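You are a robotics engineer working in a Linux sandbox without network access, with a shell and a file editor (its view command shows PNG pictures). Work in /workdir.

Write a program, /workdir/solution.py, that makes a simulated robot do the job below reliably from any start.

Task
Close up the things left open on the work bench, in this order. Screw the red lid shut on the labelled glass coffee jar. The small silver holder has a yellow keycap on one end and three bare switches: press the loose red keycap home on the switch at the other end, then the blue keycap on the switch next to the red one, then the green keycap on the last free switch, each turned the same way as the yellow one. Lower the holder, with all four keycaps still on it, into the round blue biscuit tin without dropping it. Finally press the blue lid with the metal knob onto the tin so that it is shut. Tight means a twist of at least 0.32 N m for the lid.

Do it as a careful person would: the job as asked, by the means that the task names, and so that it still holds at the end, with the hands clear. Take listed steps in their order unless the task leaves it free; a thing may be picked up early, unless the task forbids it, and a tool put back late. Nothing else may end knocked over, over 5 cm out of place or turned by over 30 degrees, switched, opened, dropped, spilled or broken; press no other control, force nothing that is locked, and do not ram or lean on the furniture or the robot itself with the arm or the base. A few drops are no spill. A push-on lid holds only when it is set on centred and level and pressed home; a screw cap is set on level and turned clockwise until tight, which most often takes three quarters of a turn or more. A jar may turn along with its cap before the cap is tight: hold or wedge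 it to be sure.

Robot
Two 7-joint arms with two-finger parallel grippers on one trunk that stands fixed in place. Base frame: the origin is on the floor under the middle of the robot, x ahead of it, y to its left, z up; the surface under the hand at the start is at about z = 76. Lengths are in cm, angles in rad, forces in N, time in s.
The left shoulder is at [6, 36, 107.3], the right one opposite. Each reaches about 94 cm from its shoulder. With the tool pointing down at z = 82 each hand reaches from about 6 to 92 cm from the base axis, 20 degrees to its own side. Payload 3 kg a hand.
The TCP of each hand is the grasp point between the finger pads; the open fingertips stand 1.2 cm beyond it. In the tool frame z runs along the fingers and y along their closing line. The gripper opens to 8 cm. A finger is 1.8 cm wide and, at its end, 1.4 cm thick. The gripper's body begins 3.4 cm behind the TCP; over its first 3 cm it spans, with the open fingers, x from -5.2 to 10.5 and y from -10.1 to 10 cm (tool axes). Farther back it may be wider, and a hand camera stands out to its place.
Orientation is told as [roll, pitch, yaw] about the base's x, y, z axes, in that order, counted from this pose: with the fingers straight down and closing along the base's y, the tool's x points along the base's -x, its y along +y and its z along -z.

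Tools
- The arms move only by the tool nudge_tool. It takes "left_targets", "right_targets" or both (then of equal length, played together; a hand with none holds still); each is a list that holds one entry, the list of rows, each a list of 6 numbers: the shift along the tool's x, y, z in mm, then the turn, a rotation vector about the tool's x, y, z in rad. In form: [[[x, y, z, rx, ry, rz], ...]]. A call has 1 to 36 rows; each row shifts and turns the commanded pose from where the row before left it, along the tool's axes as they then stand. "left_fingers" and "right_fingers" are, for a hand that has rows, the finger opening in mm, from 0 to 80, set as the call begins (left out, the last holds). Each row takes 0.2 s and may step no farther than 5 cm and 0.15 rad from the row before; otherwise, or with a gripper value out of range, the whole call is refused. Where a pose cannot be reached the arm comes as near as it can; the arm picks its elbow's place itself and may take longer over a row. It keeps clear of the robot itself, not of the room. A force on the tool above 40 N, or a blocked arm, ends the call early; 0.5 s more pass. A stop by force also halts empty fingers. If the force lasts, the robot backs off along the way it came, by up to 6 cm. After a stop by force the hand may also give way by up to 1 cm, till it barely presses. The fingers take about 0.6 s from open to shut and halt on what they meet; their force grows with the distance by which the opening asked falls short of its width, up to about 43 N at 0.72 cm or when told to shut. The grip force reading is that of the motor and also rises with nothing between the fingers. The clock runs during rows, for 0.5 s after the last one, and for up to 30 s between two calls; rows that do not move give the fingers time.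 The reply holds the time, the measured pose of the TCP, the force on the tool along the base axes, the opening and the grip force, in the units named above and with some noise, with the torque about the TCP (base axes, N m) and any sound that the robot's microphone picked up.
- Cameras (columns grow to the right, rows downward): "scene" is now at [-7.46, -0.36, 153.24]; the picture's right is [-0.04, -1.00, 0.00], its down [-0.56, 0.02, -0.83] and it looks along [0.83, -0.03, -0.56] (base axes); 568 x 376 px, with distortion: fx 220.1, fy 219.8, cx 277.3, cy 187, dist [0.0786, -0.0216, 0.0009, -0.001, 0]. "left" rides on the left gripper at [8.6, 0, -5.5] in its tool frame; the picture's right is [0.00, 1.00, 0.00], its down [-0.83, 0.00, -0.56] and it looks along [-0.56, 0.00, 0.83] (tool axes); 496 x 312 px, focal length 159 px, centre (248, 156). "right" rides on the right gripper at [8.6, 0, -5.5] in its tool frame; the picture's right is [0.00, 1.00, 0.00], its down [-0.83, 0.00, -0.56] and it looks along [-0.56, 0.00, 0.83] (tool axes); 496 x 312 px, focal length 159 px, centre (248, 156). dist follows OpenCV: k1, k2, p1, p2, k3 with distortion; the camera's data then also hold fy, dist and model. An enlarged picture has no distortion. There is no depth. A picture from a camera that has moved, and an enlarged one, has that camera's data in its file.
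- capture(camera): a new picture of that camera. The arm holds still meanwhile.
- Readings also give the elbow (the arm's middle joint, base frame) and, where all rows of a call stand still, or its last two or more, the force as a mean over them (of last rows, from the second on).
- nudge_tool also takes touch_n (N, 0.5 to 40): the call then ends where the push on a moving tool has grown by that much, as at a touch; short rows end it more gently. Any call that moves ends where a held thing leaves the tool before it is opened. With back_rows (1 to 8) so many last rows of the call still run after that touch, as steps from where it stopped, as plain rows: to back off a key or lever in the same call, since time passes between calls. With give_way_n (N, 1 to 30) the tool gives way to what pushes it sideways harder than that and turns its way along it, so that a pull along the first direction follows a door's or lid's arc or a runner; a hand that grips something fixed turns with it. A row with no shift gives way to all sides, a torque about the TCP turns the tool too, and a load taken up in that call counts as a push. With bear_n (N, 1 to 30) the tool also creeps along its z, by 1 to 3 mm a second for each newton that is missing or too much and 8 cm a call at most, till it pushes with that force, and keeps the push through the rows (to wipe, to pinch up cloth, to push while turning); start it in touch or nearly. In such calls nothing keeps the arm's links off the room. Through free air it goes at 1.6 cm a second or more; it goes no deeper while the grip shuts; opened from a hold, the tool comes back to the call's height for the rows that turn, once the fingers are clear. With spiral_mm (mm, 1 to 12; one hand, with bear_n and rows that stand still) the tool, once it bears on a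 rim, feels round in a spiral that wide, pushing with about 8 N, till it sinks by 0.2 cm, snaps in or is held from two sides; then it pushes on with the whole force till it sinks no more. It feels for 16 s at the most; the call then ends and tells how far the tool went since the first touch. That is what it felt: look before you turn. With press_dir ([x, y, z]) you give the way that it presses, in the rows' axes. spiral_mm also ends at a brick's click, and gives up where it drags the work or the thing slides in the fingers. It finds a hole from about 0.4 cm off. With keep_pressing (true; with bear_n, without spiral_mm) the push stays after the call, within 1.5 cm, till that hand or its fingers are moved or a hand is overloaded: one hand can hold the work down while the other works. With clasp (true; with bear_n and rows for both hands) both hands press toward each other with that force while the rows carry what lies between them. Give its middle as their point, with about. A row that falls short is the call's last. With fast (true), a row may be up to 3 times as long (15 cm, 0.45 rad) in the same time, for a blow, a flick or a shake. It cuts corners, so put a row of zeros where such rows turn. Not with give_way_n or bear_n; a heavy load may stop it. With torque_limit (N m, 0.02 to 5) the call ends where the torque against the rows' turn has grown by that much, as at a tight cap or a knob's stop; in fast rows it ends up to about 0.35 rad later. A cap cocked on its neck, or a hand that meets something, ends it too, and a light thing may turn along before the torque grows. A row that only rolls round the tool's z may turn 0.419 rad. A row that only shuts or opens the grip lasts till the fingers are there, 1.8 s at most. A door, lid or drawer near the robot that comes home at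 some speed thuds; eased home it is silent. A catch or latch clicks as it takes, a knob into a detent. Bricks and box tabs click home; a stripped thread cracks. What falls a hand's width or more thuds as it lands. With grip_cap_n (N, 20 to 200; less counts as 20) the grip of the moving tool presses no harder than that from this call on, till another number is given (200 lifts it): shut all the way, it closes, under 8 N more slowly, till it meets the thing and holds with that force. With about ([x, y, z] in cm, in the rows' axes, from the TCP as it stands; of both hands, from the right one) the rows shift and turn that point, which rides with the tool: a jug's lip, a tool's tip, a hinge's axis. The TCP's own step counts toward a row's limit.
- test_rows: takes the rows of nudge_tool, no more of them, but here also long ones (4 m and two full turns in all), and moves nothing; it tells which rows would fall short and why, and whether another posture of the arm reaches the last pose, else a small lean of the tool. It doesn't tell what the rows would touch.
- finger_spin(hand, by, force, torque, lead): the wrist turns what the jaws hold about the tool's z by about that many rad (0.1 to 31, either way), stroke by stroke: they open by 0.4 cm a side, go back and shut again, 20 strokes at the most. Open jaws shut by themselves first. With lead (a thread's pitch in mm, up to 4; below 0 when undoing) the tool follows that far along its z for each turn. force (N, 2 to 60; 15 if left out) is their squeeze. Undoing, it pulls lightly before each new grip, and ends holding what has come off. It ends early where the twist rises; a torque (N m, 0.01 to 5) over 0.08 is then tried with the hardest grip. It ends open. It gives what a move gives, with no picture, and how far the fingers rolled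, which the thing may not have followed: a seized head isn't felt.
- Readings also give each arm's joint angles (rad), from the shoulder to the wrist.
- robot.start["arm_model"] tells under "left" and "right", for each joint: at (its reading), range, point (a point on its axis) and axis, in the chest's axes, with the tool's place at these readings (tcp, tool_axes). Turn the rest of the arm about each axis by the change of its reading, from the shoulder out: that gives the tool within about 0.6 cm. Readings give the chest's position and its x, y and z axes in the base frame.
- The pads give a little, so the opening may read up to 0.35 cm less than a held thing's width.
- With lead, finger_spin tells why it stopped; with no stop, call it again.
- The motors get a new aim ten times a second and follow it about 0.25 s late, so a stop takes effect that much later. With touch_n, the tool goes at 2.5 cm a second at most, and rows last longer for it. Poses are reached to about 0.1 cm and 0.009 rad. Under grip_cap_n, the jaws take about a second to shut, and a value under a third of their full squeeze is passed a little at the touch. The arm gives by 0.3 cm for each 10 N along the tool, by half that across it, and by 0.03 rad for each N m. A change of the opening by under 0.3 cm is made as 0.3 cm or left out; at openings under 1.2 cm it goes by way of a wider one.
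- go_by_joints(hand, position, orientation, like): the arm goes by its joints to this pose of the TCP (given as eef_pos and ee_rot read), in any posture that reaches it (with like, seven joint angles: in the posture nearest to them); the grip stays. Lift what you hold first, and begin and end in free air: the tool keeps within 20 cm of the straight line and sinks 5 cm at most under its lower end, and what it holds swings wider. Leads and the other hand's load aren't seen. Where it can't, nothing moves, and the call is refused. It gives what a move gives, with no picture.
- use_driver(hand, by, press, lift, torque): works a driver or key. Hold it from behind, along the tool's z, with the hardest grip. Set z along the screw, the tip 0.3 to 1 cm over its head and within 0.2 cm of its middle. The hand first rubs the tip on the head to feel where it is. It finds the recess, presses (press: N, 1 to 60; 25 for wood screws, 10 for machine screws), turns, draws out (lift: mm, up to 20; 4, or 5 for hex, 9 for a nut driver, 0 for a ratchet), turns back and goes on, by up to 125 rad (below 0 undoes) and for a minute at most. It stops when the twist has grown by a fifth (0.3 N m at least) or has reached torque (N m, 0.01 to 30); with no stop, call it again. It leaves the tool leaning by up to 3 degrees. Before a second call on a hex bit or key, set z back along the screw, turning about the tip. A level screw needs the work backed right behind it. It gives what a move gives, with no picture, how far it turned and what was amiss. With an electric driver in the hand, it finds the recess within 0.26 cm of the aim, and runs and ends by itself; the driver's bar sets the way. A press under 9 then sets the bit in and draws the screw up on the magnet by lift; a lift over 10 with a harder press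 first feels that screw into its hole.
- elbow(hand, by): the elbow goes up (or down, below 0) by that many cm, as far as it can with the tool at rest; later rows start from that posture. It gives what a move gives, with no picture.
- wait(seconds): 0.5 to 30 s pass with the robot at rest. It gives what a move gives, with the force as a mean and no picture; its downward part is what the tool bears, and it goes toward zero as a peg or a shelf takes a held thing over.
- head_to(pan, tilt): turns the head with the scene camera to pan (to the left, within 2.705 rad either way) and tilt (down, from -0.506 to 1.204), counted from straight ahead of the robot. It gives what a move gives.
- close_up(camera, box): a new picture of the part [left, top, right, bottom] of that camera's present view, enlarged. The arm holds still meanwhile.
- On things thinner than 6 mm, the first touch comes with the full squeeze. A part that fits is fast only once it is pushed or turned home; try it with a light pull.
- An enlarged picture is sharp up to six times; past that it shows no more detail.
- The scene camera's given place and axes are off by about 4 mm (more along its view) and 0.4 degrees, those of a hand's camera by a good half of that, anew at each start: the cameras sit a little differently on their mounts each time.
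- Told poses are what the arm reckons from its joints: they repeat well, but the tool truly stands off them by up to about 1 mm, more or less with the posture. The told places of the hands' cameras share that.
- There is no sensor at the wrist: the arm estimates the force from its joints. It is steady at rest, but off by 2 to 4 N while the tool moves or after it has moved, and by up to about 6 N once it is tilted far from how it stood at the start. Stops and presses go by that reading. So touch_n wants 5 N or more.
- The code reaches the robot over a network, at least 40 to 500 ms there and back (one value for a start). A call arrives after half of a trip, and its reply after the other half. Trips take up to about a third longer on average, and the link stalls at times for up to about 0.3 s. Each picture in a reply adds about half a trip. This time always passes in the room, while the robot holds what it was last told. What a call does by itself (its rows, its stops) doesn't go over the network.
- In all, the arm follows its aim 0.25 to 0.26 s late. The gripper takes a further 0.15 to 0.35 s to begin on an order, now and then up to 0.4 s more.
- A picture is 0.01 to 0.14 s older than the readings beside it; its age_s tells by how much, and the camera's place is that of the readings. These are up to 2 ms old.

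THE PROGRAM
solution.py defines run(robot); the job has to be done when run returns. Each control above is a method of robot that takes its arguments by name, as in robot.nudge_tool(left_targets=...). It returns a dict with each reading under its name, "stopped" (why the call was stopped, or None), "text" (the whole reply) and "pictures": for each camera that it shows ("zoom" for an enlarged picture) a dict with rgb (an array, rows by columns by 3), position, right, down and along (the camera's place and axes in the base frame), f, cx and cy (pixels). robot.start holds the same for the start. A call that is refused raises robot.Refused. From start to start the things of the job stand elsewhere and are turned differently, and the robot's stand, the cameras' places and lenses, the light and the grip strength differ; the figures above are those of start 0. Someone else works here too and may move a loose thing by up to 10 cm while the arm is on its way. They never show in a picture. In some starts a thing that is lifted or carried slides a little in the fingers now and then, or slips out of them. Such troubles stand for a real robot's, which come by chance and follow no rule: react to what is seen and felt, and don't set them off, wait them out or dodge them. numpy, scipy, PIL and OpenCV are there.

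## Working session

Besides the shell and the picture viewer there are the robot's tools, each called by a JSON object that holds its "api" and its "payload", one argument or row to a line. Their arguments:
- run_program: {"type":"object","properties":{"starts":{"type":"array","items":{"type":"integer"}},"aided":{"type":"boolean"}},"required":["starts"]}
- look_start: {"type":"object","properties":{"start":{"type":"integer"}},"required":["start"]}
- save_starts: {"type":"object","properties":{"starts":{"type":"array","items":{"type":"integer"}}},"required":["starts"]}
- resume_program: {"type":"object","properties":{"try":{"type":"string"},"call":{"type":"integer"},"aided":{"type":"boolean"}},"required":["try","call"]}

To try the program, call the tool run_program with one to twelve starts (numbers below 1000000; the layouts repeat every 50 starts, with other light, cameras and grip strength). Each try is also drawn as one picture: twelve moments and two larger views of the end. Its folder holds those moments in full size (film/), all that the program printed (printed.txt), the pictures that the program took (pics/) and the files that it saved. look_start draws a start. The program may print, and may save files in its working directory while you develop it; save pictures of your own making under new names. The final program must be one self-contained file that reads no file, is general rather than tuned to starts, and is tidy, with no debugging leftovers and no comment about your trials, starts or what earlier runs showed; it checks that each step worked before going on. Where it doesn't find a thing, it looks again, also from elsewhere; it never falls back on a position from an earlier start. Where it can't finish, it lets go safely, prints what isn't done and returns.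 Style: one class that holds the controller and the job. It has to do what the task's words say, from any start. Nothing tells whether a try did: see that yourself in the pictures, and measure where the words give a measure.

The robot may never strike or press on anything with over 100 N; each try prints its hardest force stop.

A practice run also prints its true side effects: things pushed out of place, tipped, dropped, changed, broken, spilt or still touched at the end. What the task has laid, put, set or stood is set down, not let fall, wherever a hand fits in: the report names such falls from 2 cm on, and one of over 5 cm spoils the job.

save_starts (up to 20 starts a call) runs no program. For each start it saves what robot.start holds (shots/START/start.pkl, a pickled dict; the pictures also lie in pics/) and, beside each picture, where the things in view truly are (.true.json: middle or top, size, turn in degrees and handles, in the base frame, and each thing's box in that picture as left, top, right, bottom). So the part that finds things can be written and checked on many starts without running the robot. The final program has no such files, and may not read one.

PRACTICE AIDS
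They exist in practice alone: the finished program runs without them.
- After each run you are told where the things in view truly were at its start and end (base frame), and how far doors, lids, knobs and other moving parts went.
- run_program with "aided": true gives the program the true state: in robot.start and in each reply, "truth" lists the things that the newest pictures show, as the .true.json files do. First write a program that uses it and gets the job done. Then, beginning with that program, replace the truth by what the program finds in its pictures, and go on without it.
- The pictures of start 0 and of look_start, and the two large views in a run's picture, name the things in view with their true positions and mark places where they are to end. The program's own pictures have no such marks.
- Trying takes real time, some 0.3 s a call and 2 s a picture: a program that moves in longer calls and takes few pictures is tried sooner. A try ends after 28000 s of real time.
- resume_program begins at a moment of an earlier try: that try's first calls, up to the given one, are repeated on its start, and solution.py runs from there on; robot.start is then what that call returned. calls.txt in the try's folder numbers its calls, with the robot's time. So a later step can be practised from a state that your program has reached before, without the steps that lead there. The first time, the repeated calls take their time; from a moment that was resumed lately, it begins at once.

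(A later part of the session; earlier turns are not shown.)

```bash
cd /workdir && cat parts/30_jar.py parts/40_caps.py parts/50_tin.py
```

```text
    # ------------------------------------------------------------- the jar

    def close_jar(self):
        if not self.lid_on:
            hand = self.put_lid_on()
            self.run_lid_down(hand)
        self.tighten_lid()

    def put_lid_on(self):
        """Take the red lid and slip it over the jar's neck."""
        def choose():
            over_jar = np.r_[self.places['jar'][:2], TABLE + 20]
            for _, hand, grip in self.grips('red lid'):
                if self.slack(hand, np.r_[over_jar, self.azimuth(hand, over_jar), 0, 0]) > 0:
                    return hand, grip
            raise Trouble('no hand reaches both the red lid and the jar')

        hand, grip = self.fetch('red lid', choose)
        for attempt in range(8):
            if attempt % 2 == 0:
                self.look_into_jar(hand)
                offset = self.lid_offset(hand)
            jar = self.places['jar']
            yaw = self.azimuth(hand, jar) + max(SIDE[hand] * np.array(TWIST)) - 0.3
            nudge = 0.14 * heading(attempt * PI / 4 + yaw) * (attempt % 2)
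            rim = np.r_[jar[:3] + nudge + [0, 0, JAR_RIM + grip[1]], yaw, 0, 0]
            rim[:3] -= tool_axes(rim) @ offset
            self.travel(hand, rim + 0.9 * UP, step=2.5)
            self.settle(hand)
            seat = rim[2] - JAR_RIM + LID_SEAT
            reached = self.lower(hand, seat - 0.3, touch=5)
            if reached > seat + 0.6:
                reached = self.coax_lid(hand, seat)
            self.check_hold(hand)
            if reached < seat + 0.6:
                return hand
            self.move(hand, self.aim[hand] + 1.0 * UP, step=0.5)
        raise Trouble('the red lid does not go over the neck')

    def look_into_jar(self, hand):
        """Find the jar's mouth with the hand's camera straight over it."""
        for _ in range(4):
            jar = self.places['jar'].copy()
            views = [np.r_[jar[:3] + 7 * heading(yaw) + [0, 0, JAR_RIM + 5.5], yaw, 0, 0]
                     for yaw in self.aim[hand][3] + np.arange(-12, 12) * PI / 12]
            views = [self.unwound(hand, view) for view in views if self.slack(hand, view) > 0]
            if not views:
                raise Trouble('the jar is out of reach')
            self.travel(hand, max(views, key=lambda view: view[3]), step=3, rest=2)
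            self.look(hand, 'jar')
            if np.linalg.norm(self.places['jar'][:2] - jar[:2]) < 1.5:
                return
        raise Trouble('the jar is not where it was seen')

    def coax_lid(self, hand, seat):
        """Turn the lid to and fro under a light push, so that it drops off the rim."""
        pose = self.aim[hand] - 0.15 * UP
        self.follow(hand, [pose, pose - 0.6 * TURN, pose - 0.05 * TURN], turn=0.08)
        if self.error(hand)[2] < -0.09:
            return self.measured(hand)[2]
        return self.lower(hand, seat - 0.3, touch=5)

    def run_lid_down(self, hand):
        """Turn the lid clockwise through the wrist's range, pushing so that the jar stays."""
        pose = self.aim[hand].copy()
        pose[2] = self.measured(hand)[2] - 0.45
        end = pose - 0.3 * UP
        end[3] = self.azimuth(hand, pose) + min(SIDE[hand] * np.array(TWIST)) + 0.65
        self.follow(hand, [pose], step=0.15)
        if self.error(hand)[2] > -0.15:
            raise Trouble('the red lid does not rest on the jar')
        before = self.measured(hand)[2]
        self.follow(hand, [end], turn=0.14)
        end = self.aim[hand].copy()
        end[2] = self.measured(hand)[2]
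        if end[2] > before - 0.08:
            self.follow(hand, [pose + 0.3 * UP], turn=0.14)
            raise Trouble('the thread does not take the red lid')
        self.follow(hand, [end], step=0.2)
        self.lid_on = True
        self.places['jar'] = np.r_[end[:2], TABLE, 0]
        self.let_go(hand)

    def side_pose(self, place, approach):
        """The pose of a hand that holds the jar's waist, coming level along approach."""
        return np.r_[place[:3] - heading(approach) + [0, 0, JAR_WAIST], approach + PI, 1.5, 0]

    def plan_brace(self, hand):
        """The nearest place where the other hand can hold the jar while this one turns the lid."""
        helper, jar = OTHER[hand], self.places['jar']
        for place in [jar, *self.free_places('jar', jar)]:
            if not 62 < np.linalg.norm((place[:3] - self.shoulder[helper])[:2]) < 86:
                continue
            for swing in (0.35, 0.55, 0.15):
                approach = self.azimuth(helper, place) + SIDE[helper] * swing
                pose = self.side_pose(place, approach)
                body = np.vstack([hand_points(80), ring(5.3, -20), ring(5.3, -26)])
                body = pose[:3] + body @ tool_axes(pose).T
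                lane = np.vstack([body - back * heading(approach) for back in (0, 2.5, 5, 7.5)])
                if self.clearance(lane, ['jar']) < 0.5:
                    continue
                for yaw in (approach, approach + PI):
                    ends = [np.r_[place[:3] + [0, 0, JAR_RIM], yaw + end, 0, 0] for end in (-0.5, 0.5)]
                    if all(self.slack(hand, end) > 0 for end in ends):
                        return place, approach, yaw
        return None

    def tighten_lid(self):
        """Hold the jar with one hand and turn the lid with the other until it is tight."""
        plan = {}

        def choose():
            jar = self.places['jar']
            for hand in sorted(HANDS, key=lambda h: np.linalg.norm(jar[:3] - self.shoulder[h])):
                options = [grip for _, h, grip in self.grips('jar') if h == hand]
                plan['brace'] = options and self.plan_brace(hand)
                if plan['brace']:
                    stays = plan['brace'][0] is jar
                    plan['stays'] = stays
                    yaw = plan['brace'][2] + 0.5 - jar[3]
                    return hand, min(options, key=lambda grip: abs(wrap(grip[2] - yaw)))
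            raise Trouble('no room to hold the jar')

        hand, grip = self.fetch('jar', choose)
        place, approach, yaw = plan['brace']
        if plan['stays']:
            place = self.held[hand][2]
        else:
            pose = pose_on(place, grip)
            self.travel(hand, pose + 0.7 * UP, step=1.5)
            self.lower(hand, pose[2] - 0.4, step=0.15)
            self.check_hold(hand)
        self.open_hand(hand, place)
        first = np.r_[self.aim[hand][:3], yaw + 0.5, 0, 0]
        self.move(hand, first)
        self.brace_jar(OTHER[hand], place, approach)
        self.twist_tight(hand, self.aim[hand].copy())
        self.release_jar()
        self.move(hand, self.aim[hand] + 4 * UP)
        self.return_jar()

    def brace_jar(self, hand, place, approach):
        pose = self.side_pose(place, approach)
        back = pose - np.r_[7.5 * heading(approach), 0, 0, 0]
        posture = SIDE_POSTURE.copy()
        posture[0] -= SIDE[hand] * self.azimuth(hand, place)
        highs = [back - np.r_[away * heading(approach), 0, 0, 0] + up * UP
                 for away, up in ((10, 17), (6, 15), (16, 17), (10, 22), (20, 22))]
        parking = self.aim[hand].copy(), self.state[hand + '_joint angles']
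        self.swing_to(hand, highs, posture)
        self.bracing = (hand, back, self.aim[hand].copy(), *parking)
        self.move(hand, back + 7 * UP, fingers=80)
        if not self.follow(hand, [back, pose], step=0.5, touch_n=12):
            raise Trouble('the hand met something on its way to the jar')
        self.set_fingers(hand, 0, rest=5)
        if not 6.9 < self.gap(hand) < 7.8:
            raise Trouble('the jar is not held at its waist')

    def swing_to(self, hand, poses, posture):
        """Change the arm's posture in free air, going to the first pose that it can."""
        for pose in poses:
            angles = Rotation.from_matrix(tool_axes(pose) @ DOWN).as_euler('xyz')
            with suppress(self.robot.Refused):
                self.call('go_by_joints', hand=hand, position=pose[:3].tolist(),
                          orientation=angles.tolist(), like=[float(q) for q in posture])
                self.aim[hand] = self.measured(hand)
                return
        raise Trouble(f'the {hand} arm cannot change its posture')

    def twist_tight(self, hand, first):
        """Turn stroke by stroke until the twist stops the hand twice running."""
        for _ in range(10):
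            self.set_fingers(hand, 0, rest=4)
            if not 6.0 < self.gap(hand) < 6.9:
                raise Trouble('the red lid is not between the fingers')
            end, stops = first - TURN, []
            while len(stops) < 4 and not self.follow(hand, [end], turn=0.04, torque_limit=0.7):
                stops.append(self.aim[hand][3])
                if len(stops) > 1 and stops[-2] - stops[-1] < 0.15:
                    self.set_fingers(hand, 80, rest=3)
                    return
            self.set_fingers(hand, 80, rest=3)
            self.move(hand, first)
        raise Trouble('the red lid does not come tight')

    def release_jar(self):
        hand, back, high, parking, posture = self.bracing
        self.set_fingers(hand, 80, rest=4)
        if self.aim[hand][2] < back[2] + 6:
            self.follow(hand, [back, back + 7 * UP], step=1.5)
        self.follow(hand, [high])
        self.swing_to(hand, [parking + up * UP for up in (0, 3, -3, 6)], posture)
        self.bracing, self.parked[hand] = None, True

    def return_jar(self):
        """Stand the jar back where it was found, if it had to be moved from there."""
        if np.linalg.norm(self.jar_moved) > 2.0:
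            self.relocate('jar', lambda: True, wanted=lambda: self.places['jar'] - self.jar_moved)

    # --------------------------------------------------------- the keycaps

    def seat(self, cap):
        """The place of a keycap once it is home on its switch."""
        holder = self.places['holder']
        return np.r_[holder[:3] + SWITCH[cap] * heading(holder[3]) + [0, 0, CAP_SEAT],
                     holder[3] + self.legend_turn]

    def fitting_grips(self, cap):
        """The (merit, hand, grip) that can set a keycap on its switch, fingers across the row."""
        grips = [(0, TIP, yaw - self.legend_turn, 0) for yaw in (0, PI)]
        options = [(self.merit(hand, pose_on(self.seat(cap), grip), cap), hand, grip)
                   for hand in HANDS for grip in grips]
        return [option for option in options if option[0] >= 0]

    def useful_grips(self, cap, least=0.0):
        """The grips that take a keycap where it lies and can then fit it or tip it up, best first."""
        place, options = self.places[cap], []
        if self.tilt[cap] == 0:
            for (merit, hand, grip), (more, other, fitting) in product(self.grips(cap), self.fitting_grips(cap)):
                if hand == other and abs(wrap(grip[2] - fitting[2])) < PI / 4 and not grip[3]:
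                    options.append((min(merit, more), hand, grip))
        elif self.tilt[cap]:
            for hand, turn in product(HANDS, (0, 2) if self.tilt[cap] == ON_SIDE else range(4)):
                grips = [low_grip(0, 0, turn * PI / 2, pitch) for pitch in TIPPING[::1 if turn else -1]]
                if np.cos(place[3] + turn * PI / 2 - self.azimuth(hand, place)) < 0.4:
                    merit = min(self.merit(hand, pose_on(place, grip), cap) for grip in grips)
                    options.append((merit, hand, grips[0]))
        return self.ranked(cap, options, least)

    def holder_is_handy(self, least=0.0):
        loose = [cap for cap in CAPS if cap not in self.fitted]
        return (all(any(option[0] >= least for option in self.fitting_grips(cap)) for cap in loose)
                and any(option[0] >= least for option in self.packing_grips()))

    def arrange_holder(self):
        """Bring the holder to where all that is left to do on it can be done."""
        if not self.holder_is_handy():
            self.make_room(lambda: bool(self.grips('holder')))
            self.relocate('holder', lambda: self.holder_is_handy(1.3), turns=np.arange(-3, 4) * PI / 6)

    def fit_keycap(self, cap):
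        def choose():
            options = self.useful_grips(cap)
            if not options:
                raise Trouble(f'the {cap} lies awkwardly')
            return options[0][1:]

        for _ in range(12):
            self.inspect(cap)
            if self.places[cap][2] < TABLE + 1:
                self.arrange_holder()
            self.make_room(lambda: bool(self.useful_grips(cap)))
            if not self.useful_grips(cap):
                self.make_room(lambda: bool(self.grips(cap)), ('jar', 'holder', *(set(CAPS) - {cap})))
                self.relocate(cap, lambda: self.tilt[cap] is None or bool(self.useful_grips(cap, 1.0)),
                              turns=np.arange(-4, 4) * PI / 4)
                continue
            hand, grip = self.fetch(cap, choose)
            if self.tilt[cap]:
                self.tip_keycap(hand, grip)
            elif self.put_on_switch(hand, cap, grip):
                self.fitted.append(cap)
                del self.places[cap]
                return
        raise Trouble(f'the {cap} does not snap on')

    def tip_keycap(self, hand, grip):
        """Roll a toppled keycap over by a quarter turn: from its top to its side, from there upright."""
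        place = self.held[hand][2]
        pose = pose_on(place, low_grip(0, 0, grip[2], sum(TIPPING) - grip[3]))
        self.move(hand, self.aim[hand] + 0.7 * UP, pose + 1.2 * UP, step=0.5, turn=0.08)
        self.lower(hand, pose[2] + 0.1, step=0.15)
        self.let_go(hand, place)

    def put_on_switch(self, hand, cap, grip):
        """Lay the held keycap on its switch and press it home with the shut fingers."""
        self.hover_over_switch(hand, cap, grip)
        quality, slide, _ = self.keycap_in_hand(hand)
        pose, snaps = pose_on(self.seat(cap), grip), self.snaps
        pose[:3] += heading(pose[3]) * (slide if quality > 0.55 and abs(slide) > 0.2 else self.pinched_at)
        self.move(hand, pose + 0.6 * UP, step=1.0, rest=1)
        self.settle(hand, limit=0.04, tries=6)
        self.follow(hand, [pose - 0.25 * UP], step=0.15, rest=1)
        self.held[hand], self.places[cap] = None, self.seat(cap) - [0, 0, CAP_SEAT - SWITCH_TOP, 0]
        self.set_fingers(hand, 26, rest=3)
        return self.press_home(hand, pose_on(self.seat(cap), (0, CAP_HEIGHT + TIP, *grip[2:])), snaps)

    def hover_over_switch(self, hand, cap, grip):
        for _ in range(4):
            expected = self.seat(cap)
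            pose = pose_on(expected, grip)
            if self.merit(hand, pose, cap) < -0.25:
                raise Trouble('the holder stands awkwardly')
            self.travel(hand, pose + 1.6 * UP, step=1.5, turn=0.1, rest=2)
            self.look(hand, 'holder')
            change = self.seat(cap) - expected
            if np.linalg.norm(change[:2]) < 1.0 and abs(wrap(change[3])) < 0.2:
                return
        raise Trouble('the holder is not where it was seen')

    # ------------------------------------------------------------- the tin

    def packing_pose(self, yaw):
        """The hand's pose with the holder's edge on the tin's floor.

        The palm is wider than the tin, so the hand rolls until one end of it dips inside,
        and it pitches so that the camera clears the rim.
        """
        tin = self.places['tin']
        centre = tin[:3] - 1.8 * heading(yaw) + 3.6 * heading(yaw + PI / 2)
        return np.r_[centre + [0, 0, TIN_FLOOR + 2.6], yaw, 0.26, 0.385]

    def best_packing(self, hand):
        """The (merit, pose) of the best way for a hand into the tin."""
        options = []
        for yaw in np.arange(24) * PI / 12:
            pose = self.packing_pose(yaw)
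            level = pose * [1, 1, 1, 1, 1, 0] + 10 * UP
            room = min(self.clearance(self.wrist_points(hand, pose)),
                       self.clearance(self.arm_points(hand, pose, 58), ['tin', 'holder']))
            slack = min(self.slack(hand, pose), self.slack(hand, level))
            options.append((min(room - 1.5, 0.5 * slack), pose))
        return max(options, key=lambda option: option[0])

    def packing_grips(self):
        """The (merit, hand, grip) by which the holder can be taken and lowered into the tin."""
        options = []
        for hand, yaw in product(HANDS, (0, PI)):
            grip = (-1.2 * np.cos(yaw), 2.0, yaw, 0.26)
            tin = self.places['tin']
            if np.linalg.norm((tin[:3] - self.shoulder[hand])[:2]) < 78:
                options.append((self.merit(hand, pose_on(self.places['holder'], grip), 'holder'),
                                hand, grip))
        return self.ranked('holder', options)

    def look_into_tin(self, hand):
        for _ in range(3):
            tin = self.places['tin'].copy()
            views = [np.r_[tin[:3] + 4 * heading(yaw) + [0, 0, TIN_RIM + 13], yaw, 0, 0]
                     for yaw in np.arange(12) * PI / 6]
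            views = [self.unwound(hand, view) for view in views]
            view = max(views, key=lambda view: min(self.slack(hand, view), 3)
                       - abs(view[3] - self.aim[hand][3]))
            self.travel(hand, view, rest=2)
            seen = self.look(hand, 'tin')
            if np.linalg.norm(self.places['tin'][:2] - tin[:2]) < 1.5:
                return seen
        raise Trouble('the tin is not where it was seen')

    def holder_is_in_tin(self):
        """Whether all four keycaps are to be seen inside the tin."""
        view = self.look_into_tin(self.nearer_hand(self.places['tin']))
        inside = self.places['tin'][:3] + [0, 0, TIN_FLOOR + CAP_SEAT + CAP_HEIGHT]
        return all(0.2 < blob(view, hue(cap), inside, 9.3)[0] < 8 for cap in SWITCH)

    def pack_holder(self):
        if self.holder_is_in_tin():
            self.packed = True
            self.places.pop('holder', None)
            return
        if self.packed:
            raise Trouble('the holder does not show its four keycaps in the tin')
        self.arrange_holder()

        def choose():
            options = self.packing_grips()
            if not options:
                raise Trouble('the holder stands awkwardly')
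            return options[0][1:]

        hand, grip = self.fetch('holder', choose)
        for _ in range(3):
            tin = self.places['tin'].copy()
            merit, pose = self.best_packing(hand)
            if merit < -0.7:
                raise Trouble('the tin is out of reach')
            outward = np.r_[heading(pose[3] + PI / 2), 0, 0, 0]
            entry = pose - 0.9 * outward + 5.0 * UP
            over = entry - 1.0 * outward + 4.6 * UP
            self.travel(hand, over * [1, 1, 1, 1, 1, 0], step=2, turn=0.1, rest=2)
            self.look(hand, 'tin')
            if np.linalg.norm(self.places['tin'][:2] - tin[:2]) < 0.25:
                break
        self.move(hand, over, turn=0.08)
        self.settle(hand)
        self.follow(hand, [entry, pose - 0.6 * UP], step=0.3, touch_n=6)
        self.check_hold(hand)
        if self.measured(hand)[2] > pose[2] + 0.8:
            self.follow(hand, [entry, over], step=1.0)
            self.move(hand, over * [1, 1, 1, 1, 1, 0])
            raise Trouble('the holder did not get down to the floor of the tin')
        self.held[hand] = None
        self.packed = True
        for opening in (44, 50):
            self.set_fingers(hand, opening, rest=3)
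        self.move(hand, entry, over, step=1.0)
        self.move(hand, over * [1, 1, 1, 1, 0, 0] + 2 * UP)
        self.pack_holder()

    def shut_tin(self):
        def choose():
            tin = self.places['tin']
            for _, hand, grip in self.grips('blue lid'):
                if self.merit(hand, pose_on(np.r_[tin[:2], TABLE + TIN_SEAT, 0], grip), 'blue lid') > 0.5:
                    return hand, grip
            raise Trouble('no hand reaches both the blue lid and the tin')

        self.look_into_tin(choose()[0])
        hand, grip = self.fetch('blue lid', choose)
        for nudge in (np.zeros(3), *ring(0.25, 0, 6)):
            place = np.r_[self.places['tin'][:3] + nudge + [0, 0, TIN_SEAT], 0]
            seat, snaps = pose_on(place, grip), self.snaps
            self.travel(hand, seat + 2.4 * UP, step=2)
            self.settle(hand)
            reached = self.lower(hand, seat[2] - 0.2, step=0.2)
            self.check_hold(hand)
            if reached < seat[2] + 0.45 and self.press(hand, (0.4, 0.8), snaps):
                self.open_hand(hand, place)
                if not self.press_home(hand, pose_on(place, (0, KNOB_TOP + TIP, *grip[2:])), snaps):
                    raise Trouble('the blue lid does not hold')
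                return
            self.move(hand, self.aim[hand] + 2.0 * UP, step=0.7)
        raise Trouble('the blue lid does not go onto the tin')
```

```bash
cd /workdir && cat parts/60_eyes.py parts/90_job.py dev.py sol_dev.py lab4.py chk.py
```

```text
    # ------------------------------------------------------------- cameras

    def view(self, hand, picture, load=True):
        """The view in a picture just taken by a hand's camera; with load, what it holds is blanked."""
        view = corrected({'eye': np.array(picture['position']), 'axes': camera_axes(picture), 'f': picture['f'],
                          'centre': np.array([picture['cx'], picture['cy']]) - 0.5}, self.mount_error[hand])
        pose, half = self.measured(hand), self.gap(hand) / 2
        covers = [list(product([1.9], (-20, 20), (-3.9, -9)))]
        covers += [[(x, side * (half + out), z) for x in (-1, 1) for out, z in FINGER_PROFILE] for side in (-1, 1)]
        if load and self.held[hand]:
            name, grip, _ = self.held[hand]
            body = np.vstack([[shift, 0, 0] + ring(radius, z) for shift, radius, height in BULK[name]
                              for z in (-0.1, height + 0.2)])
            on_thing = pose_on(np.zeros(4), grip)
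            covers.append((body - on_thing[:3]) @ tool_axes(on_thing))
        view['tone'] = np.log(cv2.GaussianBlur(picture['rgb'].astype(np.float32), (0, 0), 0.6) + 4) - self.cast[hand]
        covered = np.zeros(view['tone'].shape[:2], np.uint8)
        for cover in covers:
            at = np.clip(pixels(view, pose[:3] + cover @ tool_axes(pose).T), -3e4, 3e4)
            cv2.fillConvexPoly(covered, cv2.convexHull(at.astype(np.int32)), 1)
        view['tone'][covered > 0] = np.nan
        return view

    def capture(self, hand):
        return self.view(hand, self.call('capture', camera=hand)['pictures'][hand])

    def zoom(self, hand, centre, radius, load=True):
        """An enlarged view of a ball of this centre and radius."""
        pose, lens = self.measured(hand), self.robot.start['pictures'][hand]
        offset, axes = self.mount[hand]
        x, y, z = axes.T @ (tool_axes(pose).T @ (centre - pose[:3]) - offset)
        height, width = lens['rgb'].shape[:2]
        half = np.array([width / height, 1]) * np.clip(radius * lens['f'] / max(z, 1), height / 12, height / 2)
        middle = np.array([lens['cx'], lens['cy']]) + lens['f'] * np.array([x, y]) / max(z, 1)
        middle = np.clip(middle, half, [width, height] - half)
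        box = [int(round(value)) for value in (*(middle - half), *(middle + half))]
        return self.view(hand, self.call('close_up', camera=hand, box=box)['pictures']['zoom'], load)

    def overview(self, hand):
        """Views of the bench from above, with the hand turned and shifted between them."""
        near, far = ((56, 17), (54, 40)) if hand == 'left' else ((58, -4), (56, -22))
        shift, views = 5 * (self.overviews > 0) * heading(2.4 * self.overviews), []
        for (x, y), height, turn in ((far, 30, 0), (far, 30, 2.7), (near, 24, 2.9),
                                     (near, 24, 1.45), (near, 24, 0), (near, 24, -1.45)):
            self.travel(hand, np.r_[shift + [x, y, TABLE + height], -SIDE[hand] * turn, 0, 0], rest=2)
            views.append(self.capture(hand))
        return views

    def low_views(self, hand):
        """Views from close over a free spot amid the work, the hand turning about its axis."""
        middle = np.mean([self.places[name][:2] for name in (*CAPS, 'holder', 'red lid')], axis=0)
        spots = sorted(product(range(-16, 17, 2), range(-24, 25, 2), (6, 9, 13, 21)),
                       key=lambda spot: np.hypot(spot[0], spot[1]) + 6 * spot[2])
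        for x, y, height in spots:
            spot = np.r_[middle + [x, y], TABLE + height]
            poses = [np.r_[spot, self.azimuth(hand, spot) + SIDE[hand] * twist, 0, 0]
                     for twist in np.linspace(TWIST[1] - 0.3, TWIST[0] + 0.3, 10)]
            if all(self.slack(hand, pose) > 0 and self.is_clear(hand, pose, 80) for pose in poses):
                for pose in poses[::3]:
                    self.travel(hand, pose, rest=3)
                    yield self.capture(hand)
                return

    def calibrate(self, hand, views):
        """Work out afresh how a hand's camera sits and takes colours; gives the views thus corrected."""
        cast = colour_cast(views[:6])
        views = [corrected({**view, 'tone': view['tone'] - cast}, -self.mount_error[hand]) for view in views]
        self.cast[hand] += cast
        self.mount_error[hand] = mount_error(views)
        return [corrected(view, self.mount_error[hand]) for view in views]

    def survey(self):
        """Calibrate the hands' cameras and find everything that the job needs."""
        views = {hand: self.calibrate(hand, self.overview(hand)) for hand in HANDS}
        self.find_things([*views['left'], *views['right']])
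        for hand in HANDS[::-1]:
            self.calibrate(hand, [*views[hand], *self.low_views(hand)])
        self.inspect('holder', self.read_legend)

    def look_around(self):
        self.find_things([view for hand in HANDS for view in self.overview(hand)])

    def find_things(self, views):
        """Take the things' rough places, and the map of what else is on the bench, from views."""
        self.overviews += 1
        self.places, plane = {}, grid(MAP_X, MAP_Y, TABLE, FINE)
        bare = self.map_table(views)
        reach = np.min([np.linalg.norm((plane - self.shoulder[hand])[..., :2], axis=2) for hand in HANDS], axis=0)
        allowed = (self.map_value(self.table_edge, plane) > 0) & (reach < 90)
        found = {name: search(views, LOOKS[name], allowed) for name in ('jar', 'shut jar', 'red lid', 'tin', 'blue lid')}
        self.lid_on = self.lid_on or found['shut jar'][0] > max(found['red lid'][0], 0.45)
        self.places = {name: place for name, (_, place) in found.items()}
        shut_jar = self.places.pop('shut jar')
        if self.lid_on:
            self.places['jar'] = shut_jar
            del self.places['red lid']
        if not self.packed:
            holder = self.places['holder'] = search(views, LOOKS['holder'], allowed, np.arange(36) * PI / 18)[1]
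            along, across = (abs((plane - holder[:3]) @ heading(holder[3] + turn)) for turn in (0, PI / 2))
            for cap in set(CAPS) - set(self.fitted):
                score, self.places[cap] = search(views, LOOKS[cap], allowed)
                raised, place = search(views, LOOKS['raised ' + cap], (along < 6) & (across < 2.2))
                if raised > score:
                    self.places[cap] = place + [0, 0, SWITCH_TOP, 0]
        self.map_clutter(bare)
        self.look_into_jar(self.nearer_hand(self.places['jar']))

    def map_table(self, views):
        """Map how far each point is from the table's edge; gives where its wood lies bare."""
        plane = grid(MAP_X, MAP_Y, TABLE, CELL)
        seen = [blur(colour(sample(view, pixels(view, plane)), 'wood'), 0.8) for view in views]
        bare = np.sort(np.nan_to_num(seen), axis=0)[-2:].mean(axis=0) > 0.7
        cells = np.argwhere(large_parts(ndimage.binary_opening(bare, np.ones((5, 5))), 400)).astype(np.int32)
        table = cv2.fillConvexPoly(np.zeros(bare.shape, np.uint8), cv2.convexHull(cells[:, ::-1].copy()), 1)
        self.table_edge = CELL * ndimage.distance_transform_edt(table)
        return bare

    def map_clutter(self, bare):
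        """Map how far each point is from the things that are not the job's."""
        plane, other = grid(MAP_X, MAP_Y, TABLE, CELL), (self.table_edge > 1.5) & ~bare
        for name, place in self.places.items():
            for shift, radius, _ in BULK[name]:
                other &= np.linalg.norm((plane - place[:3] - shift * heading(place[3]))[..., :2], axis=2) > radius + 1
        other = ndimage.binary_opening(other, np.ones((3, 3)))
        other = ndimage.binary_fill_holes(ndimage.binary_closing(other, np.ones((7, 7))))
        self.clutter = CELL * ndimage.distance_transform_edt(~large_parts(other, 30)) - 0.4

    def outline(self, name):
        if name == 'jar' and self.lid_on:
            return OUTLINES['shut jar']
        if name == 'holder':
            return OUTLINES[name] + [(KEYCAP + [x, 0, CAP_SEAT], hue(cap))
                                     if cap in self.fitted or cap not in CAPS else (SWITCH_BODY + [x, 0, 0], 'dark')
                                     for cap, x in SWITCH.items()]
        return OUTLINES[name]

    def look(self, hand, name):
        """Measure the place of a thing that is near the hand and about where it is taken to be."""
        height, radius, least = SIGHT[name]
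        view = self.zoom(hand, self.places[name][:3] + [0, 0, height], radius)
        if name in CAPS:
            self.make_out_keycap(view, name)
            return view
        quality, pose = locate(view, self.outline(name), self.places[name], (0, 0.1, -0.1) if name == 'holder' else None)
        if quality < least or name == 'holder' and not self.shows_a_keycap(view, pose):
            raise Trouble(f'the {name} is not where it was')
        self.places[name] = pose[:4]
        return view

    def shows_a_keycap(self, view, holder):
        """Whether one of the fitted keycaps is where a holder at this pose would have it."""
        for cap in ('yellow keycap', *self.fitted):
            spot = placed(np.array([SWITCH[cap], 0, 2.6]), holder)
            area, middle = blob(view, hue(cap), spot, 1.8)
            if area > 0.4 and np.linalg.norm(middle - spot) < 0.75:
                return True
        return False

    def make_out_keycap(self, view, cap):
        """Find a keycap's place and whether it stands, lies on its side or top, or lies anyhow."""
        place = self.places[cap].copy()
        area, middle = blob(view, hue(cap), place[:3] + [0, 0, 0.55], 3.2)
        if not 1.2 < area < 7:
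            raise Trouble(f'the {cap} is not where it was')
        place[:2], raised = middle[:2], place[2] > TABLE + 1
        for neighbour in set(SWITCH) - {cap} if raised else ():
            view['tone'][ndimage.binary_dilation(colour(view['tone'], hue(neighbour)) > 0.5, iterations=4)] = np.nan
        quality, pose = max((locate(view, [(KEYCAP, name)], place, (0, 0.4, -0.4, 0.8))
                             for name in ([hue(cap)] if raised else [hue(cap), '-wood'])), key=lambda fit: fit[0])
        scores = read_letter(view, cap, pose)
        if quality > SIGHT[cap][2] and scores.max() > 0.7:
            tilt, pose[3] = 0.0, wrap(pose[3] + scores.argmax() * PI / 2)
        else:
            (quality, pose), tilt = max(((locate(view, [(toppled_keycap(tilt), hue(cap))], place, turns), tilt)
                                         for tilt, turns in ((PI, (0, 0.4, -0.4, 0.8)),
                                                             (ON_SIDE, tuple(np.arange(12) * PI / 6)))),
                                        key=lambda fit: fit[0][0])
            if quality < 0.68 or raised:
                tilt, pose = None, place
        if raised and (tilt is None or abs(np.sin(2 * (pose[3] - self.places['holder'][3]))) > 0.5):
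            tilt, pose[3] = None, self.places['holder'][3]
        self.places[cap], self.tilt[cap] = pose[:4], tilt

    def read_legend(self, hand):
        """See which way the yellow keycap is turned on the holder."""
        holder = self.places['holder']
        pose = np.r_[holder[:3] + SWITCH['yellow keycap'] * heading(holder[3]) + [0, 0, CAP_SEAT], holder[3], 0, 0]
        scores = read_letter(self.zoom(hand, pose[:3] + [0, 0, 0.5], 2.0), 'yellow keycap', pose, leeway=0.6)
        if scores.max() < 0.6:
            raise Trouble('the yellow keycap cannot be read')
        self.legend_turn = scores.argmax() * PI / 2

    def inspect(self, name, then=lambda hand: None):
        """Go over a thing to measure it, from another side if it cannot be made out."""
        place, (opening, _, _, hover) = self.places[name], HANDLING[name]
        options = []
        for hand, turn, more, pitch in product(HANDS, range(8), (0, 3, 7, 13), LEANS):
            pose = self.unwound(hand, pose_on(place, (0, SIGHT[name][0] + hover + more, turn * PI / 4, pitch)))
            if self.slack(hand, pose) > 0 and self.is_clear(hand, pose, opening):
                eye = pose[:3] + tool_axes(pose) @ self.mount[hand][0]
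                hidden = self.clearance(np.linspace(place[:3] + [0, 0, 1], eye, 10), [name]) < 0.5
                cost = more + 20 * (hidden + abs(pitch)) + 2 * self.parked[hand] + 0.3 * abs(pose[3] - self.aim[hand][3])
                options.append((cost + 2 * abs(np.sin(turn * PI / 4 + PI / 2)) * (name == 'holder'), hand, pose))
        why = Trouble(f'the {name} is out of reach')
        for _, hand, pose in sorted(options, key=lambda option: option[0])[:3]:
            self.travel(hand, pose, fingers=opening, rest=2)
            try:
                self.look(hand, name)
                return then(hand)
            except Trouble as trouble:
                why = trouble
        raise why

    def in_hand(self, hand, points, radius, free):
        """Fit the held thing's outline: the quality, its offset in the tool's axes, and its roll."""
        name, grip, _ = self.held[hand]
        pose = self.measured(hand)
        found = meant = np.r_[pose[:3] - [0, 0, grip[1]], pose[3], 0, 0]
        view = self.zoom(hand, meant[:3] + [0, 0, SIGHT[name][0]], radius, load=False)
        for reach in (0.25 * radius, 0.08 * radius):
            quality, found = fit_outline(view, [(points, hue(name))], found, free, reach)
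        return quality, tool_axes(pose).T @ (found - meant)[:3], found[5]

    def lid_offset(self, hand):
        quality, offset, _ = self.in_hand(hand, RED_LID, 5.0, (0, 1, 2))
        return offset * [1, 0, 0] if quality > 0.6 else np.zeros(3)

    def keycap_in_hand(self, hand):
        """The fit's quality, how far the keycap has slid along the tool's x, and its roll."""
        points = KEYCAP + 0.054 * (KEYCAP[:, 2:] > 0.5) * heading(PI / 2 - self.held[hand][1][2])
        quality, offset, roll = self.in_hand(hand, points, 1.8, (0, 1, 2, 5))
        return quality, offset[0] + 0.5 * offset[2], roll     # most of the height seen is error along the sight line

    # ------------------------------------------------------------- the job

    def recover(self):
        """Stand down what is held, let go and rise clear."""
        if self.bracing:
            self.release_jar()
        for hand in HANDS:
            if self.held[hand]:
                name, _, origin = self.held[hand]
                try:
                    self.check_hold(hand)
                    self.set_down(hand, next(self.free_places(name, origin), origin))
                except Trouble:
                    self.held[hand] = None
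                    self.places.setdefault(name, origin)
            if not self.parked[hand]:
                self.set_fingers(hand, max(self.opening[hand], min(80, 10 * self.gap(hand) + 12)), rest=3)
                pose = self.aim[hand].copy()
                pose[2] = max(pose[2], TABLE + 22)
                self.follow(hand, [pose, pose * [1, 1, 1, 1, 0, 0]], step=2)

    def attempt(self, step, tries):
        for count in range(tries):
            try:
                if count:
                    self.recover()
                    self.look_around()
                step()
                return True
            except (Trouble, self.robot.Refused) as why:
                print('trouble:', why)
        return False

    def run(self):
        steps = [('finding the things', self.survey, 2),
                 ('screwing the jar shut', self.close_jar, 6),
                 *[(f'fitting the {cap}', lambda cap=cap: self.fit_keycap(cap), 12) for cap in CAPS],
                 ('lowering the holder into the tin', self.pack_holder, 6),
                 ('shutting the tin', self.shut_tin, 6),
                 ('standing the jar back', self.return_jar, 3)]
        while steps and self.attempt(*steps[0][1:]):
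            print('done:', steps.pop(0)[0])
        self.attempt(self.finish, 2)
        for name, _, _ in steps:
            print('not done:', name)

    def finish(self):
        self.recover()
        for hand in HANDS:
            self.park(hand)


def run(robot):
    BenchJob(robot).run()
"""Development wrapper: logging, picture saving and truth (for the log only)."""
import pickle, builtins, traceback, time, sys
import numpy as np, cv2
import job
from job import *
np.set_printoptions(precision=2,suppress=True,linewidth=220)
def log(*a):
    with open('log.txt','a') as f: f.write(' '.join(str(x) for x in a)+'\n')
NAMES={'coffee jar':'jar','biscuit tin':'tin','keycap holder':'holder'}
def tname(t):
    n=t['name']
    if n=='lid': return 'red lid' if t['size'][0]<12 else 'blue lid'
    return NAMES.get(n,n)
def quiet(*a):
    log('PRINT',*a)
    if a[0]!='done:': builtins.print(*a)
job.print=quiet
def spy(name,fmt):
    f=getattr(job,name)
    def g(*a,**k):
        r=f(*a,**k); log('     ',name,fmt(r,*a)); return r
    setattr(job,name,g)
spy('locate',lambda r,*a:'Q %.2f %s'%r)
spy('read_letter',lambda r,*a:r)
spy('mount_error',lambda r,*a:r)
spy('search',lambda r,v,look,*a:str([k for k in LOOKS if LOOKS[k] is look])+' %.2f %s'%(r[0],r[1][[0,1,3]]))
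spy('blob',lambda r,v,n,*a:'%s %.1f'%(n,r[0]))
class Logged(BenchJob):
    def __init__(s,robot):
        s.n=0; s.bias={h:np.zeros(3) for h in HANDS}; s.true={}; s.touched=set()
        super().__init__(robot); s.note(robot.start)
    def note(s,r):
        for h in HANDS:
            if s.held[h]: s.touched.add(s.held[h][0])
        for t in r.get('truth',[]):
            if 'size' in t:
                n=tname(t); old=s.true.get(n); s.true[n]=t
                if old and (n in BULK or n=='cell tester') and n not in s.touched and not (n=='red lid' and s.lid_on) and n not in s.fitted:
                    if np.linalg.norm(np.subtract(old['centre'],t['centre']))>.8: log('DRIFT',n,old['centre'],old['yaw'],'->',t['centre'],t['yaw'],'tilt',t['tilt'])
                s.touched.discard(n)
    def call(s,name,**kw):
        try: r=super().call(name,**kw)
        except Exception as e: log('REFUSED',name,e); raise
        s.n+=1; s.note(r); st=s.state
        f=sys._getframe(1); chain=[]; tag=''
        while f and len(chain)<3:
            if f.f_code.co_name not in('follow','move','call','<lambda>','wrapped','attempt','run','<module>','capture','zoom','<listcomp>','<dictcomp>') and not f.f_code.co_filename.endswith('dev.py'):
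                chain.append(f.f_code.co_name)
                if not tag: tag={'overview':'survey','low_views':'low','look':f.f_locals.get('name'),'in_hand':'held%s'%f.f_locals.get('name')}.get(chain[-1],chain[-1].replace('_',''))
            f=f.f_back
        if name in('capture','close_up'):
            for k,p in r['pictures'].items():
                p=dict(p); p['camera']=h=kw['camera']; p['tag']=tag; p['truth']={tname(t):t for t in r.get('truth',[]) if 'size' in t}
                p['state']={k:v for k,v in st.items() if k not in('pictures','arm_model','text','truth')}
                p['places']={k:np.array(v) for k,v in s.places.items()}; p['held']=dict(s.held); p['fitted']=list(s.fitted); p['lid_on']=s.lid_on; p['chain']=chain
                p['cal']=(s.cast[h].copy(),s.mount_error[h].copy())
                ok,png=cv2.imencode('.png',p.pop('rgb')[...,::-1]); p['png']=png
                pickle.dump(p,open('p%03d_%s_%s_%s.pkl'%(s.n,kw['camera'],'z' if name=='close_up' else 'w',tag.replace(' ','')),'wb'))
            log('%3d'%s.n,name,kw['camera'],tag); return r
        h=kw.get('hand') or ('left' if 'left_targets' in kw else 'right')
        ex=[l[:110] for l in r['text'].split('\n') if l and not l.startswith(('stops so far','left_','right_','chest','head','clock','left joints','right joints'))]
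        held=s.held[h] and s.true.get(s.held[h][0])
        log('%3d %5.1f'%(s.n,st['clock']),h[0],'<'.join(chain),s.measured(h),'F',st[h+'_contact_force'],'Tz',st[h+'_torque'][2],'g',st[h+'_finger_gap'],st[h+'_grasp_force'],
            (held['centre'],held['tilt']) if held and 'truth' in r else '',ex or '')
        return r
    def attempt(s,step,tries):
        def wrapped():
            try: step()
            except Trouble as e: log('TROUBLE',e); raise
        return super().attempt(wrapped,min(tries,6))
    def err(s,name):
        t=s.true.get(name); p=s.places.get(name)
        if t and p is not None: return '%s %s yaw %.3f tilt %s'%(name,p[:2]-t['centre'][:2],wrap(p[3]-np.radians(t['yaw'])) if name in CAPS+('holder',) else 0,t['tilt'])
    def look(s,hand,name,*a,**k):
        try: return super().look(hand,name,*a,**k)
        finally:
            log('      ERR',hand,s.err(name),'seen',s.tilt[name],s.places[name][2],s.true.get(name,{}).get('foot_top_z'))
            if name in s.true and s.true[name]['tilt']<2:
                e=s.places[name][:2]-s.true[name]['centre'][:2]
                if np.linalg.norm(e)<.3: s.bias[hand]=(s.bias[hand]+np.r_[e,0])/2
    def find_things(s,views):
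        try: super().find_things(views)
        finally:
            log('      FOUND',[s.err(n) for n in s.places]); pickle.dump((s.clutter,s.table_edge,s.places),open('map%03d.pkl'%s.n,'wb'))
    def in_hand(s,hand,*a):
        r=super().in_hand(hand,*a); name,grip,_=s.held[hand]; pose=s.measured(hand); t=s.true.get(name)
        log('      INHAND',name,'q %.2f'%r[0],r[1],'roll %.3f'%r[2],t and ('true',tool_axes(pose).T@(np.array(t['centre'])+s.bias[hand]-pose[:3]),t['tilt']))
        return r
import sys; sys.path.insert(0,'/workdir')
import dev
def run(robot): dev.Logged(robot).run()
import dev
from dev import *
class Moves(Logged):
    """makes the program's belief wrong, as if things had been moved"""
    def __init__(s,robot):
        super().__init__(robot); s.rng=np.random.default_rng(int(abs(s.aim['right'][0])*1000)); s.done=set(); s.on=False
    def shift(s,key,name,p=.45):
        if not s.on or (key,name) in s.done: return
        s.done.add((key,name))
        if s.rng.random()>p: return
        for _ in range(200):
            pl=s.places[name].copy(); pl[:3]+=s.rng.choice([1.5,2.5,4,7,10])*heading(s.rng.uniform(0,7))
            if name in CAPS+('holder',): pl[3]+=s.rng.uniform(-.4,.4)
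            if s.is_free(name,pl,.5): break
        else: return
        log('FAKE MOVE',key,name,pl-s.places[name]); s.places[name]=pl
    def survey(s): super().survey(); s.on=True
    def fetch(s,name,choose): s.shift('fetch',name); return super().fetch(name,choose)
    def look_into_jar(s,hand):
        if s.held[hand]: s.shift('into','jar')
        return super().look_into_jar(hand)
    def hover_over_switch(s,hand,cap,grip): s.shift(cap,'holder',.25); return super().hover_over_switch(hand,cap,grip)
    def best_packing(s,hand): s.shift('pack','tin'); return super().best_packing(hand)
    def travel(s,hand,goal,**k):
        return super().travel(hand,goal,**k)
class Slips(Logged):
    """lets go of things in the middle of a carry"""
    def __init__(s,robot):
        super().__init__(robot); s.rng=np.random.default_rng(int(abs(s.aim['right'][0])*1000)); s.done=set()
    def move(s,hand,*path,**k):
        h=s.held[hand]
        if h and h[0] not in s.done and h[0] not in CAPS and len(path)>2:
            s.done.add(h[0]); pose=s.aim[hand].copy(); up=s.rng.choice([1,3,6,10]) if h[0]!='jar' else .6
            pose[2]+=up; d=path[-1][:2]-pose[:2]; pose[:2]+=d/np.linalg.norm(d)*s.rng.uniform(0,2)
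            s.follow(hand,[pose]); log('FAKE SLIP',h[0],up)
            s.follow(hand,[],fingers=min(80,10*s.gap(hand)+8),rest=3); s.follow(hand,[],fingers=0,rest=4) if up>4 else None
        return super().move(hand,*path,**k)
"""independent check of runs from the logged truth"""
import sys,re,glob
from data import *
from job import tool_axes,heading,wrap
for d in sorted(glob.glob('/workdir/runs/'+sys.argv[1]+'*')):
    L=open(d+'/log.txt').read().split('\n'); out=[d.split('/')[-1]]
    fs=sorted(glob.glob(d+'/p*_z_tin.pkl'))
    if fs:
        T=pickle.load(open(fs[-1],'rb'))['truth']
        if 'holder' in T and 'yellow keycap' in T:
            H=T['holder']; u=heading(np.radians(H['yaw']))
            for c in ('red','blue','green','yellow'):
                t=T.get(c+' keycap')
                out.append('%s %.1f/%.1f/%d'%(c[0],np.subtract(t['centre'],H['centre'])@u,t['centre'][2]-H['centre'][2],np.degrees(wrap(np.radians(t['yaw']-T['yellow keycap']['yaw'])))) if t else c+'?')
            out.append('Htilt %s'%H['tilt'])
    tz=[re.search(r'Tz (\S+)',l).group(1) for l in L if 'twist_tight<' in l and 'stopped' in l and 'set_fingers' not in l]
    out.append('Tz '+','.join(tz)); out.append('snaps %d'%sum('heard: snap' in l for l in L))
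    out.append('presses %d'%sum('put_on_switch' in l and 'set_fingers<' in l for l in L)); out.append('putback %d'%sum('lower<put_back' in l for l in L))
    out.append('other '+str(set(re.findall(r'heard: (?!snap)[^\']*',' '.join(L)))))
    prev=None
    for l in L:
        m=re.match(r'\s*(\d+)\s+\S+ ([lr]) (\S+) \[(.*?)\].* g (\S+) \S+ \(\[(.*?)\], (\d+)\)',l)
        if m:
            pose=np.array(m[4].split(),float); o=tool_axes(pose).T@(np.array(m[6].split(','),float)-pose[:3])
            if prev is not None and np.linalg.norm(o-prev[0])>.3 and not re.search('lower|pack_holder|press|coax|run_lid',m[3].split('<')[0]): out.append('\n    slide %s %s %s -> %s tilt %s->%s g %s'%(m[1],m[3],prev[0],o,prev[1],m[7],m[5]))
            prev=(o,m[7])
        elif re.match(r'\s*\d+\s+\S+ [lr] ',l): prev=None
    print(*out)
```

```bash
cd /workdir && ls runs | tail -8; d=$(ls -d runs/040*58*); grep -n "FAKE MOVE pack" -A45 $d/log.txt | cut -c1-220
```

```text
039_start77703
039_start900025
040_start50
040_start54
040_start55
040_start56
040_start58
040_start59
659:FAKE MOVE pack tin [-0.51  2.45  0.    0.  ]
660-437 902.9 r travel<travel<pack_holder [ 63.93 -22.04  88.54   2.1    0.26  -0.  ] F [-1.5, -0.2, -1.5] Tz -0.11 g 4.17 23.0 ([63.3, -21.0, 87.5], 0) 
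661-438 close_up right tin
662-      locate Q 0.60 [ 65.02 -22.05  76.     0.     0.     0.  ]
663-      ERR right tin [ 0.02 -0.05] yaw 0.000 tilt 0 seen 0.0 76.0 [76.0, 84.5]
664-439 904.9 r pack_holder<_run_code<_run_module_as_main [ 63.84 -21.98  88.53   2.1    0.25   0.38] F [-3.0, 1.4, -3.2] Tz -0.25 g 4.17 23.0 ([62.9, -21.1, 87.6], 22) 
665-440 905.7 r settle<pack_holder<_run_code [ 63.97 -22.    88.58   2.09   0.26   0.39] F [-2.7, 0.6, -3.5] Tz -0.26 g 4.17 23.7 ([63.0, -21.1, 87.7], 22) 
666-441 909.6 r pack_holder<_run_code<_run_module_as_main [ 63.25 -22.55  84.68   2.09   0.26   0.38] F [-4.8, 1.0, -0.3] Tz -0.1 g 4.17 23.4 ([62.3, -21.7, 83.8], 22) ['stopped in row 16 (right hand): the force on the t
667-442 911.4 r pack_holder<_run_code<_run_module_as_main [ 63.96 -21.99  88.58   2.09   0.26   0.39] F [-2.1, 0.0, -2.6] Tz -0.15 g 4.17 22.5 ([63.0, -21.1, 87.7], 22) 
668-443 912.6 r pack_holder<_run_code<_run_module_as_main [ 63.98 -21.92  88.65   2.09   0.26   0.01] F [-1.8, -0.5, -2.7] Tz -0.25 g 4.17 23.3 ([63.3, -20.9, 87.6], 0) 
669-TROUBLE the holder did not get down to the floor of the tin
670-PRINT trouble: the holder did not get down to the floor of the tin
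671-444 919.0 r travel<travel<set_down [68.17  8.39 78.44  3.56  0.25  0.  ] F [-0.2, -1.0, -0.3] Tz -0.17 g 4.17 22.7 ([67.0, 7.9, 77.4], 1) 
672-445 919.9 r settle<travel<travel [68.07  8.39 78.44  3.56  0.26  0.  ] F [-0.1, -1.0, -0.5] Tz -0.12 g 4.17 23.4 ([66.9, 7.9, 77.4], 0) 
673-446 922.0 r lower<set_down<recover [68.16  8.39 78.01  3.56  0.26  0.  ] F [0.0, -1.1, -1.5] Tz -0.06 g 4.17 23.2 ([67.0, 7.9, 77.0], 0) ['stopped in row 6 (right hand): the force on the tool changed by as much as wa
674-447 923.6 r set_fingers<open_hand<let_go [68.08  8.37 78.03  3.56  0.26  0.  ] F [0.2, -0.9, 0.8] Tz -0.09 g 5.79 0.0  
675-448 925.3 r let_go<set_down<recover [68.07  8.37 81.95  3.56  0.26  0.  ] F [-1.3, -1.0, -0.1] Tz -0.17 g 5.79 0.0  
676-449 926.9 r set_fingers<recover<_run_code [68.08  8.36 81.96  3.56  0.26  0.  ] F [-1.6, -0.9, -0.2] Tz -0.19 g 6.99 0.1  
677-450 929.7 r recover<_run_code<_run_module_as_main [68.08  8.33 97.95  3.57 -0.   -0.  ] F [-0.7, -0.1, 0.3] Tz -0.24 g 6.99 0.0  
678-451 936.3 r travel<travel<park [ 32.99 -56.17 107.9   -0.     0.     0.  ] F [-0.6, 0.6, 0.0] Tz -0.01 g 6.99 0.0  
679-452 937.7 l raise_elbow<travel<travel [ 33.03  56.   107.89  -0.     0.     0.  ] F [0.2, -1.4, -1.1] Tz 0.04 g 0.0 18.3  ['left hand out of reach, approached as far as the arm can: row 1']
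680-453 940.5 l travel<travel<overview [ 58.23  37.34 105.79  -0.     0.     0.  ] F [1.3, -0.1, -0.6] Tz 0.2 g 0.0 17.8  
681-454 capture left survey
682-455 946.1 l travel<travel<overview [ 58.24  37.36 105.8   -2.7    0.    -0.  ] F [0.6, -0.3, -1.0] Tz 0.09 g 0.0 18.7  
683-456 capture left survey
684-457 948.9 l travel<travel<overview [60.16 14.31 99.72 -2.9  -0.   -0.  ] F [1.9, 0.9, -0.1] Tz 0.17 g 0.0 18.0  
685-458 capture left survey
686-459 952.5 l travel<travel<overview [60.21 14.34 99.77 -1.45  0.   -0.  ] F [0.8, 0.2, -0.2] Tz 0.18 g 0.0 17.9  
687-460 capture left survey
688-461 956.1 l travel<travel<overview [60.23 14.33 99.76  0.    0.   -0.  ] F [0.5, 0.2, -0.8] Tz -0.01 g 0.0 18.1  
689-462 capture left survey
690-463 959.7 l travel<travel<overview [60.2  14.31 99.77  1.45 -0.    0.  ] F [0.5, 0.4, -0.7] Tz 0.05 g 0.0 18.3  
691-464 capture left survey
692-465 963.7 l travel<travel<park [ 33.    56.06 107.87  -0.     0.    -0.  ] F [1.7, -0.1, 0.0] Tz 0.05 g 0.0 18.1  
693-466 967.4 r travel<travel<overview [ 60.26 -24.76 105.87   0.     0.     0.  ] F [-1.8, -0.2, 0.9] Tz -0.25 g 6.99 0.0  
694-467 capture right survey
695-468 973.0 r travel<travel<overview [ 60.25 -24.8  105.89   2.7   -0.     0.  ] F [-1.0, -0.9, 0.5] Tz -0.21 g 6.99 0.1  
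696-469 capture right survey
697-470 974.5 r raise_elbow<travel<travel [ 60.24 -24.78 105.89   2.7   -0.    -0.  ] F [-1.4, -0.6, 1.6] Tz -0.17 g 6.99 0.1  ['right hand out of reach, approached as far as the arm can: row 1']
698-471 977.1 r travel<travel<overview [62.22 -6.75 99.92  2.9  -0.   -0.  ] F [-0.1, 0.3, -1.0] Tz -0.23 g 6.99 0.1  
699-472 capture right survey
700-473 978.6 r raise_elbow<travel<travel [62.21 -6.74 99.95  2.9  -0.   -0.  ] F [-0.8, 0.2, -1.6] Tz -0.28 g 6.99 0.2  ['right hand out of reach, approached as far as the arm can: row 1']
701-474 982.1 r travel<travel<overview [62.22 -6.77 99.95  1.45  0.    0.  ] F [-0.5, 0.9, 0.5] Tz -0.29 g 6.99 0.0  
702-475 capture right survey
703-476 985.7 r travel<travel<overview [62.19 -6.78 99.96  0.    0.    0.  ] F [-1.4, 0.1, 0.4] Tz -0.27 g 6.99 0.1  
704-477 capture right survey
```

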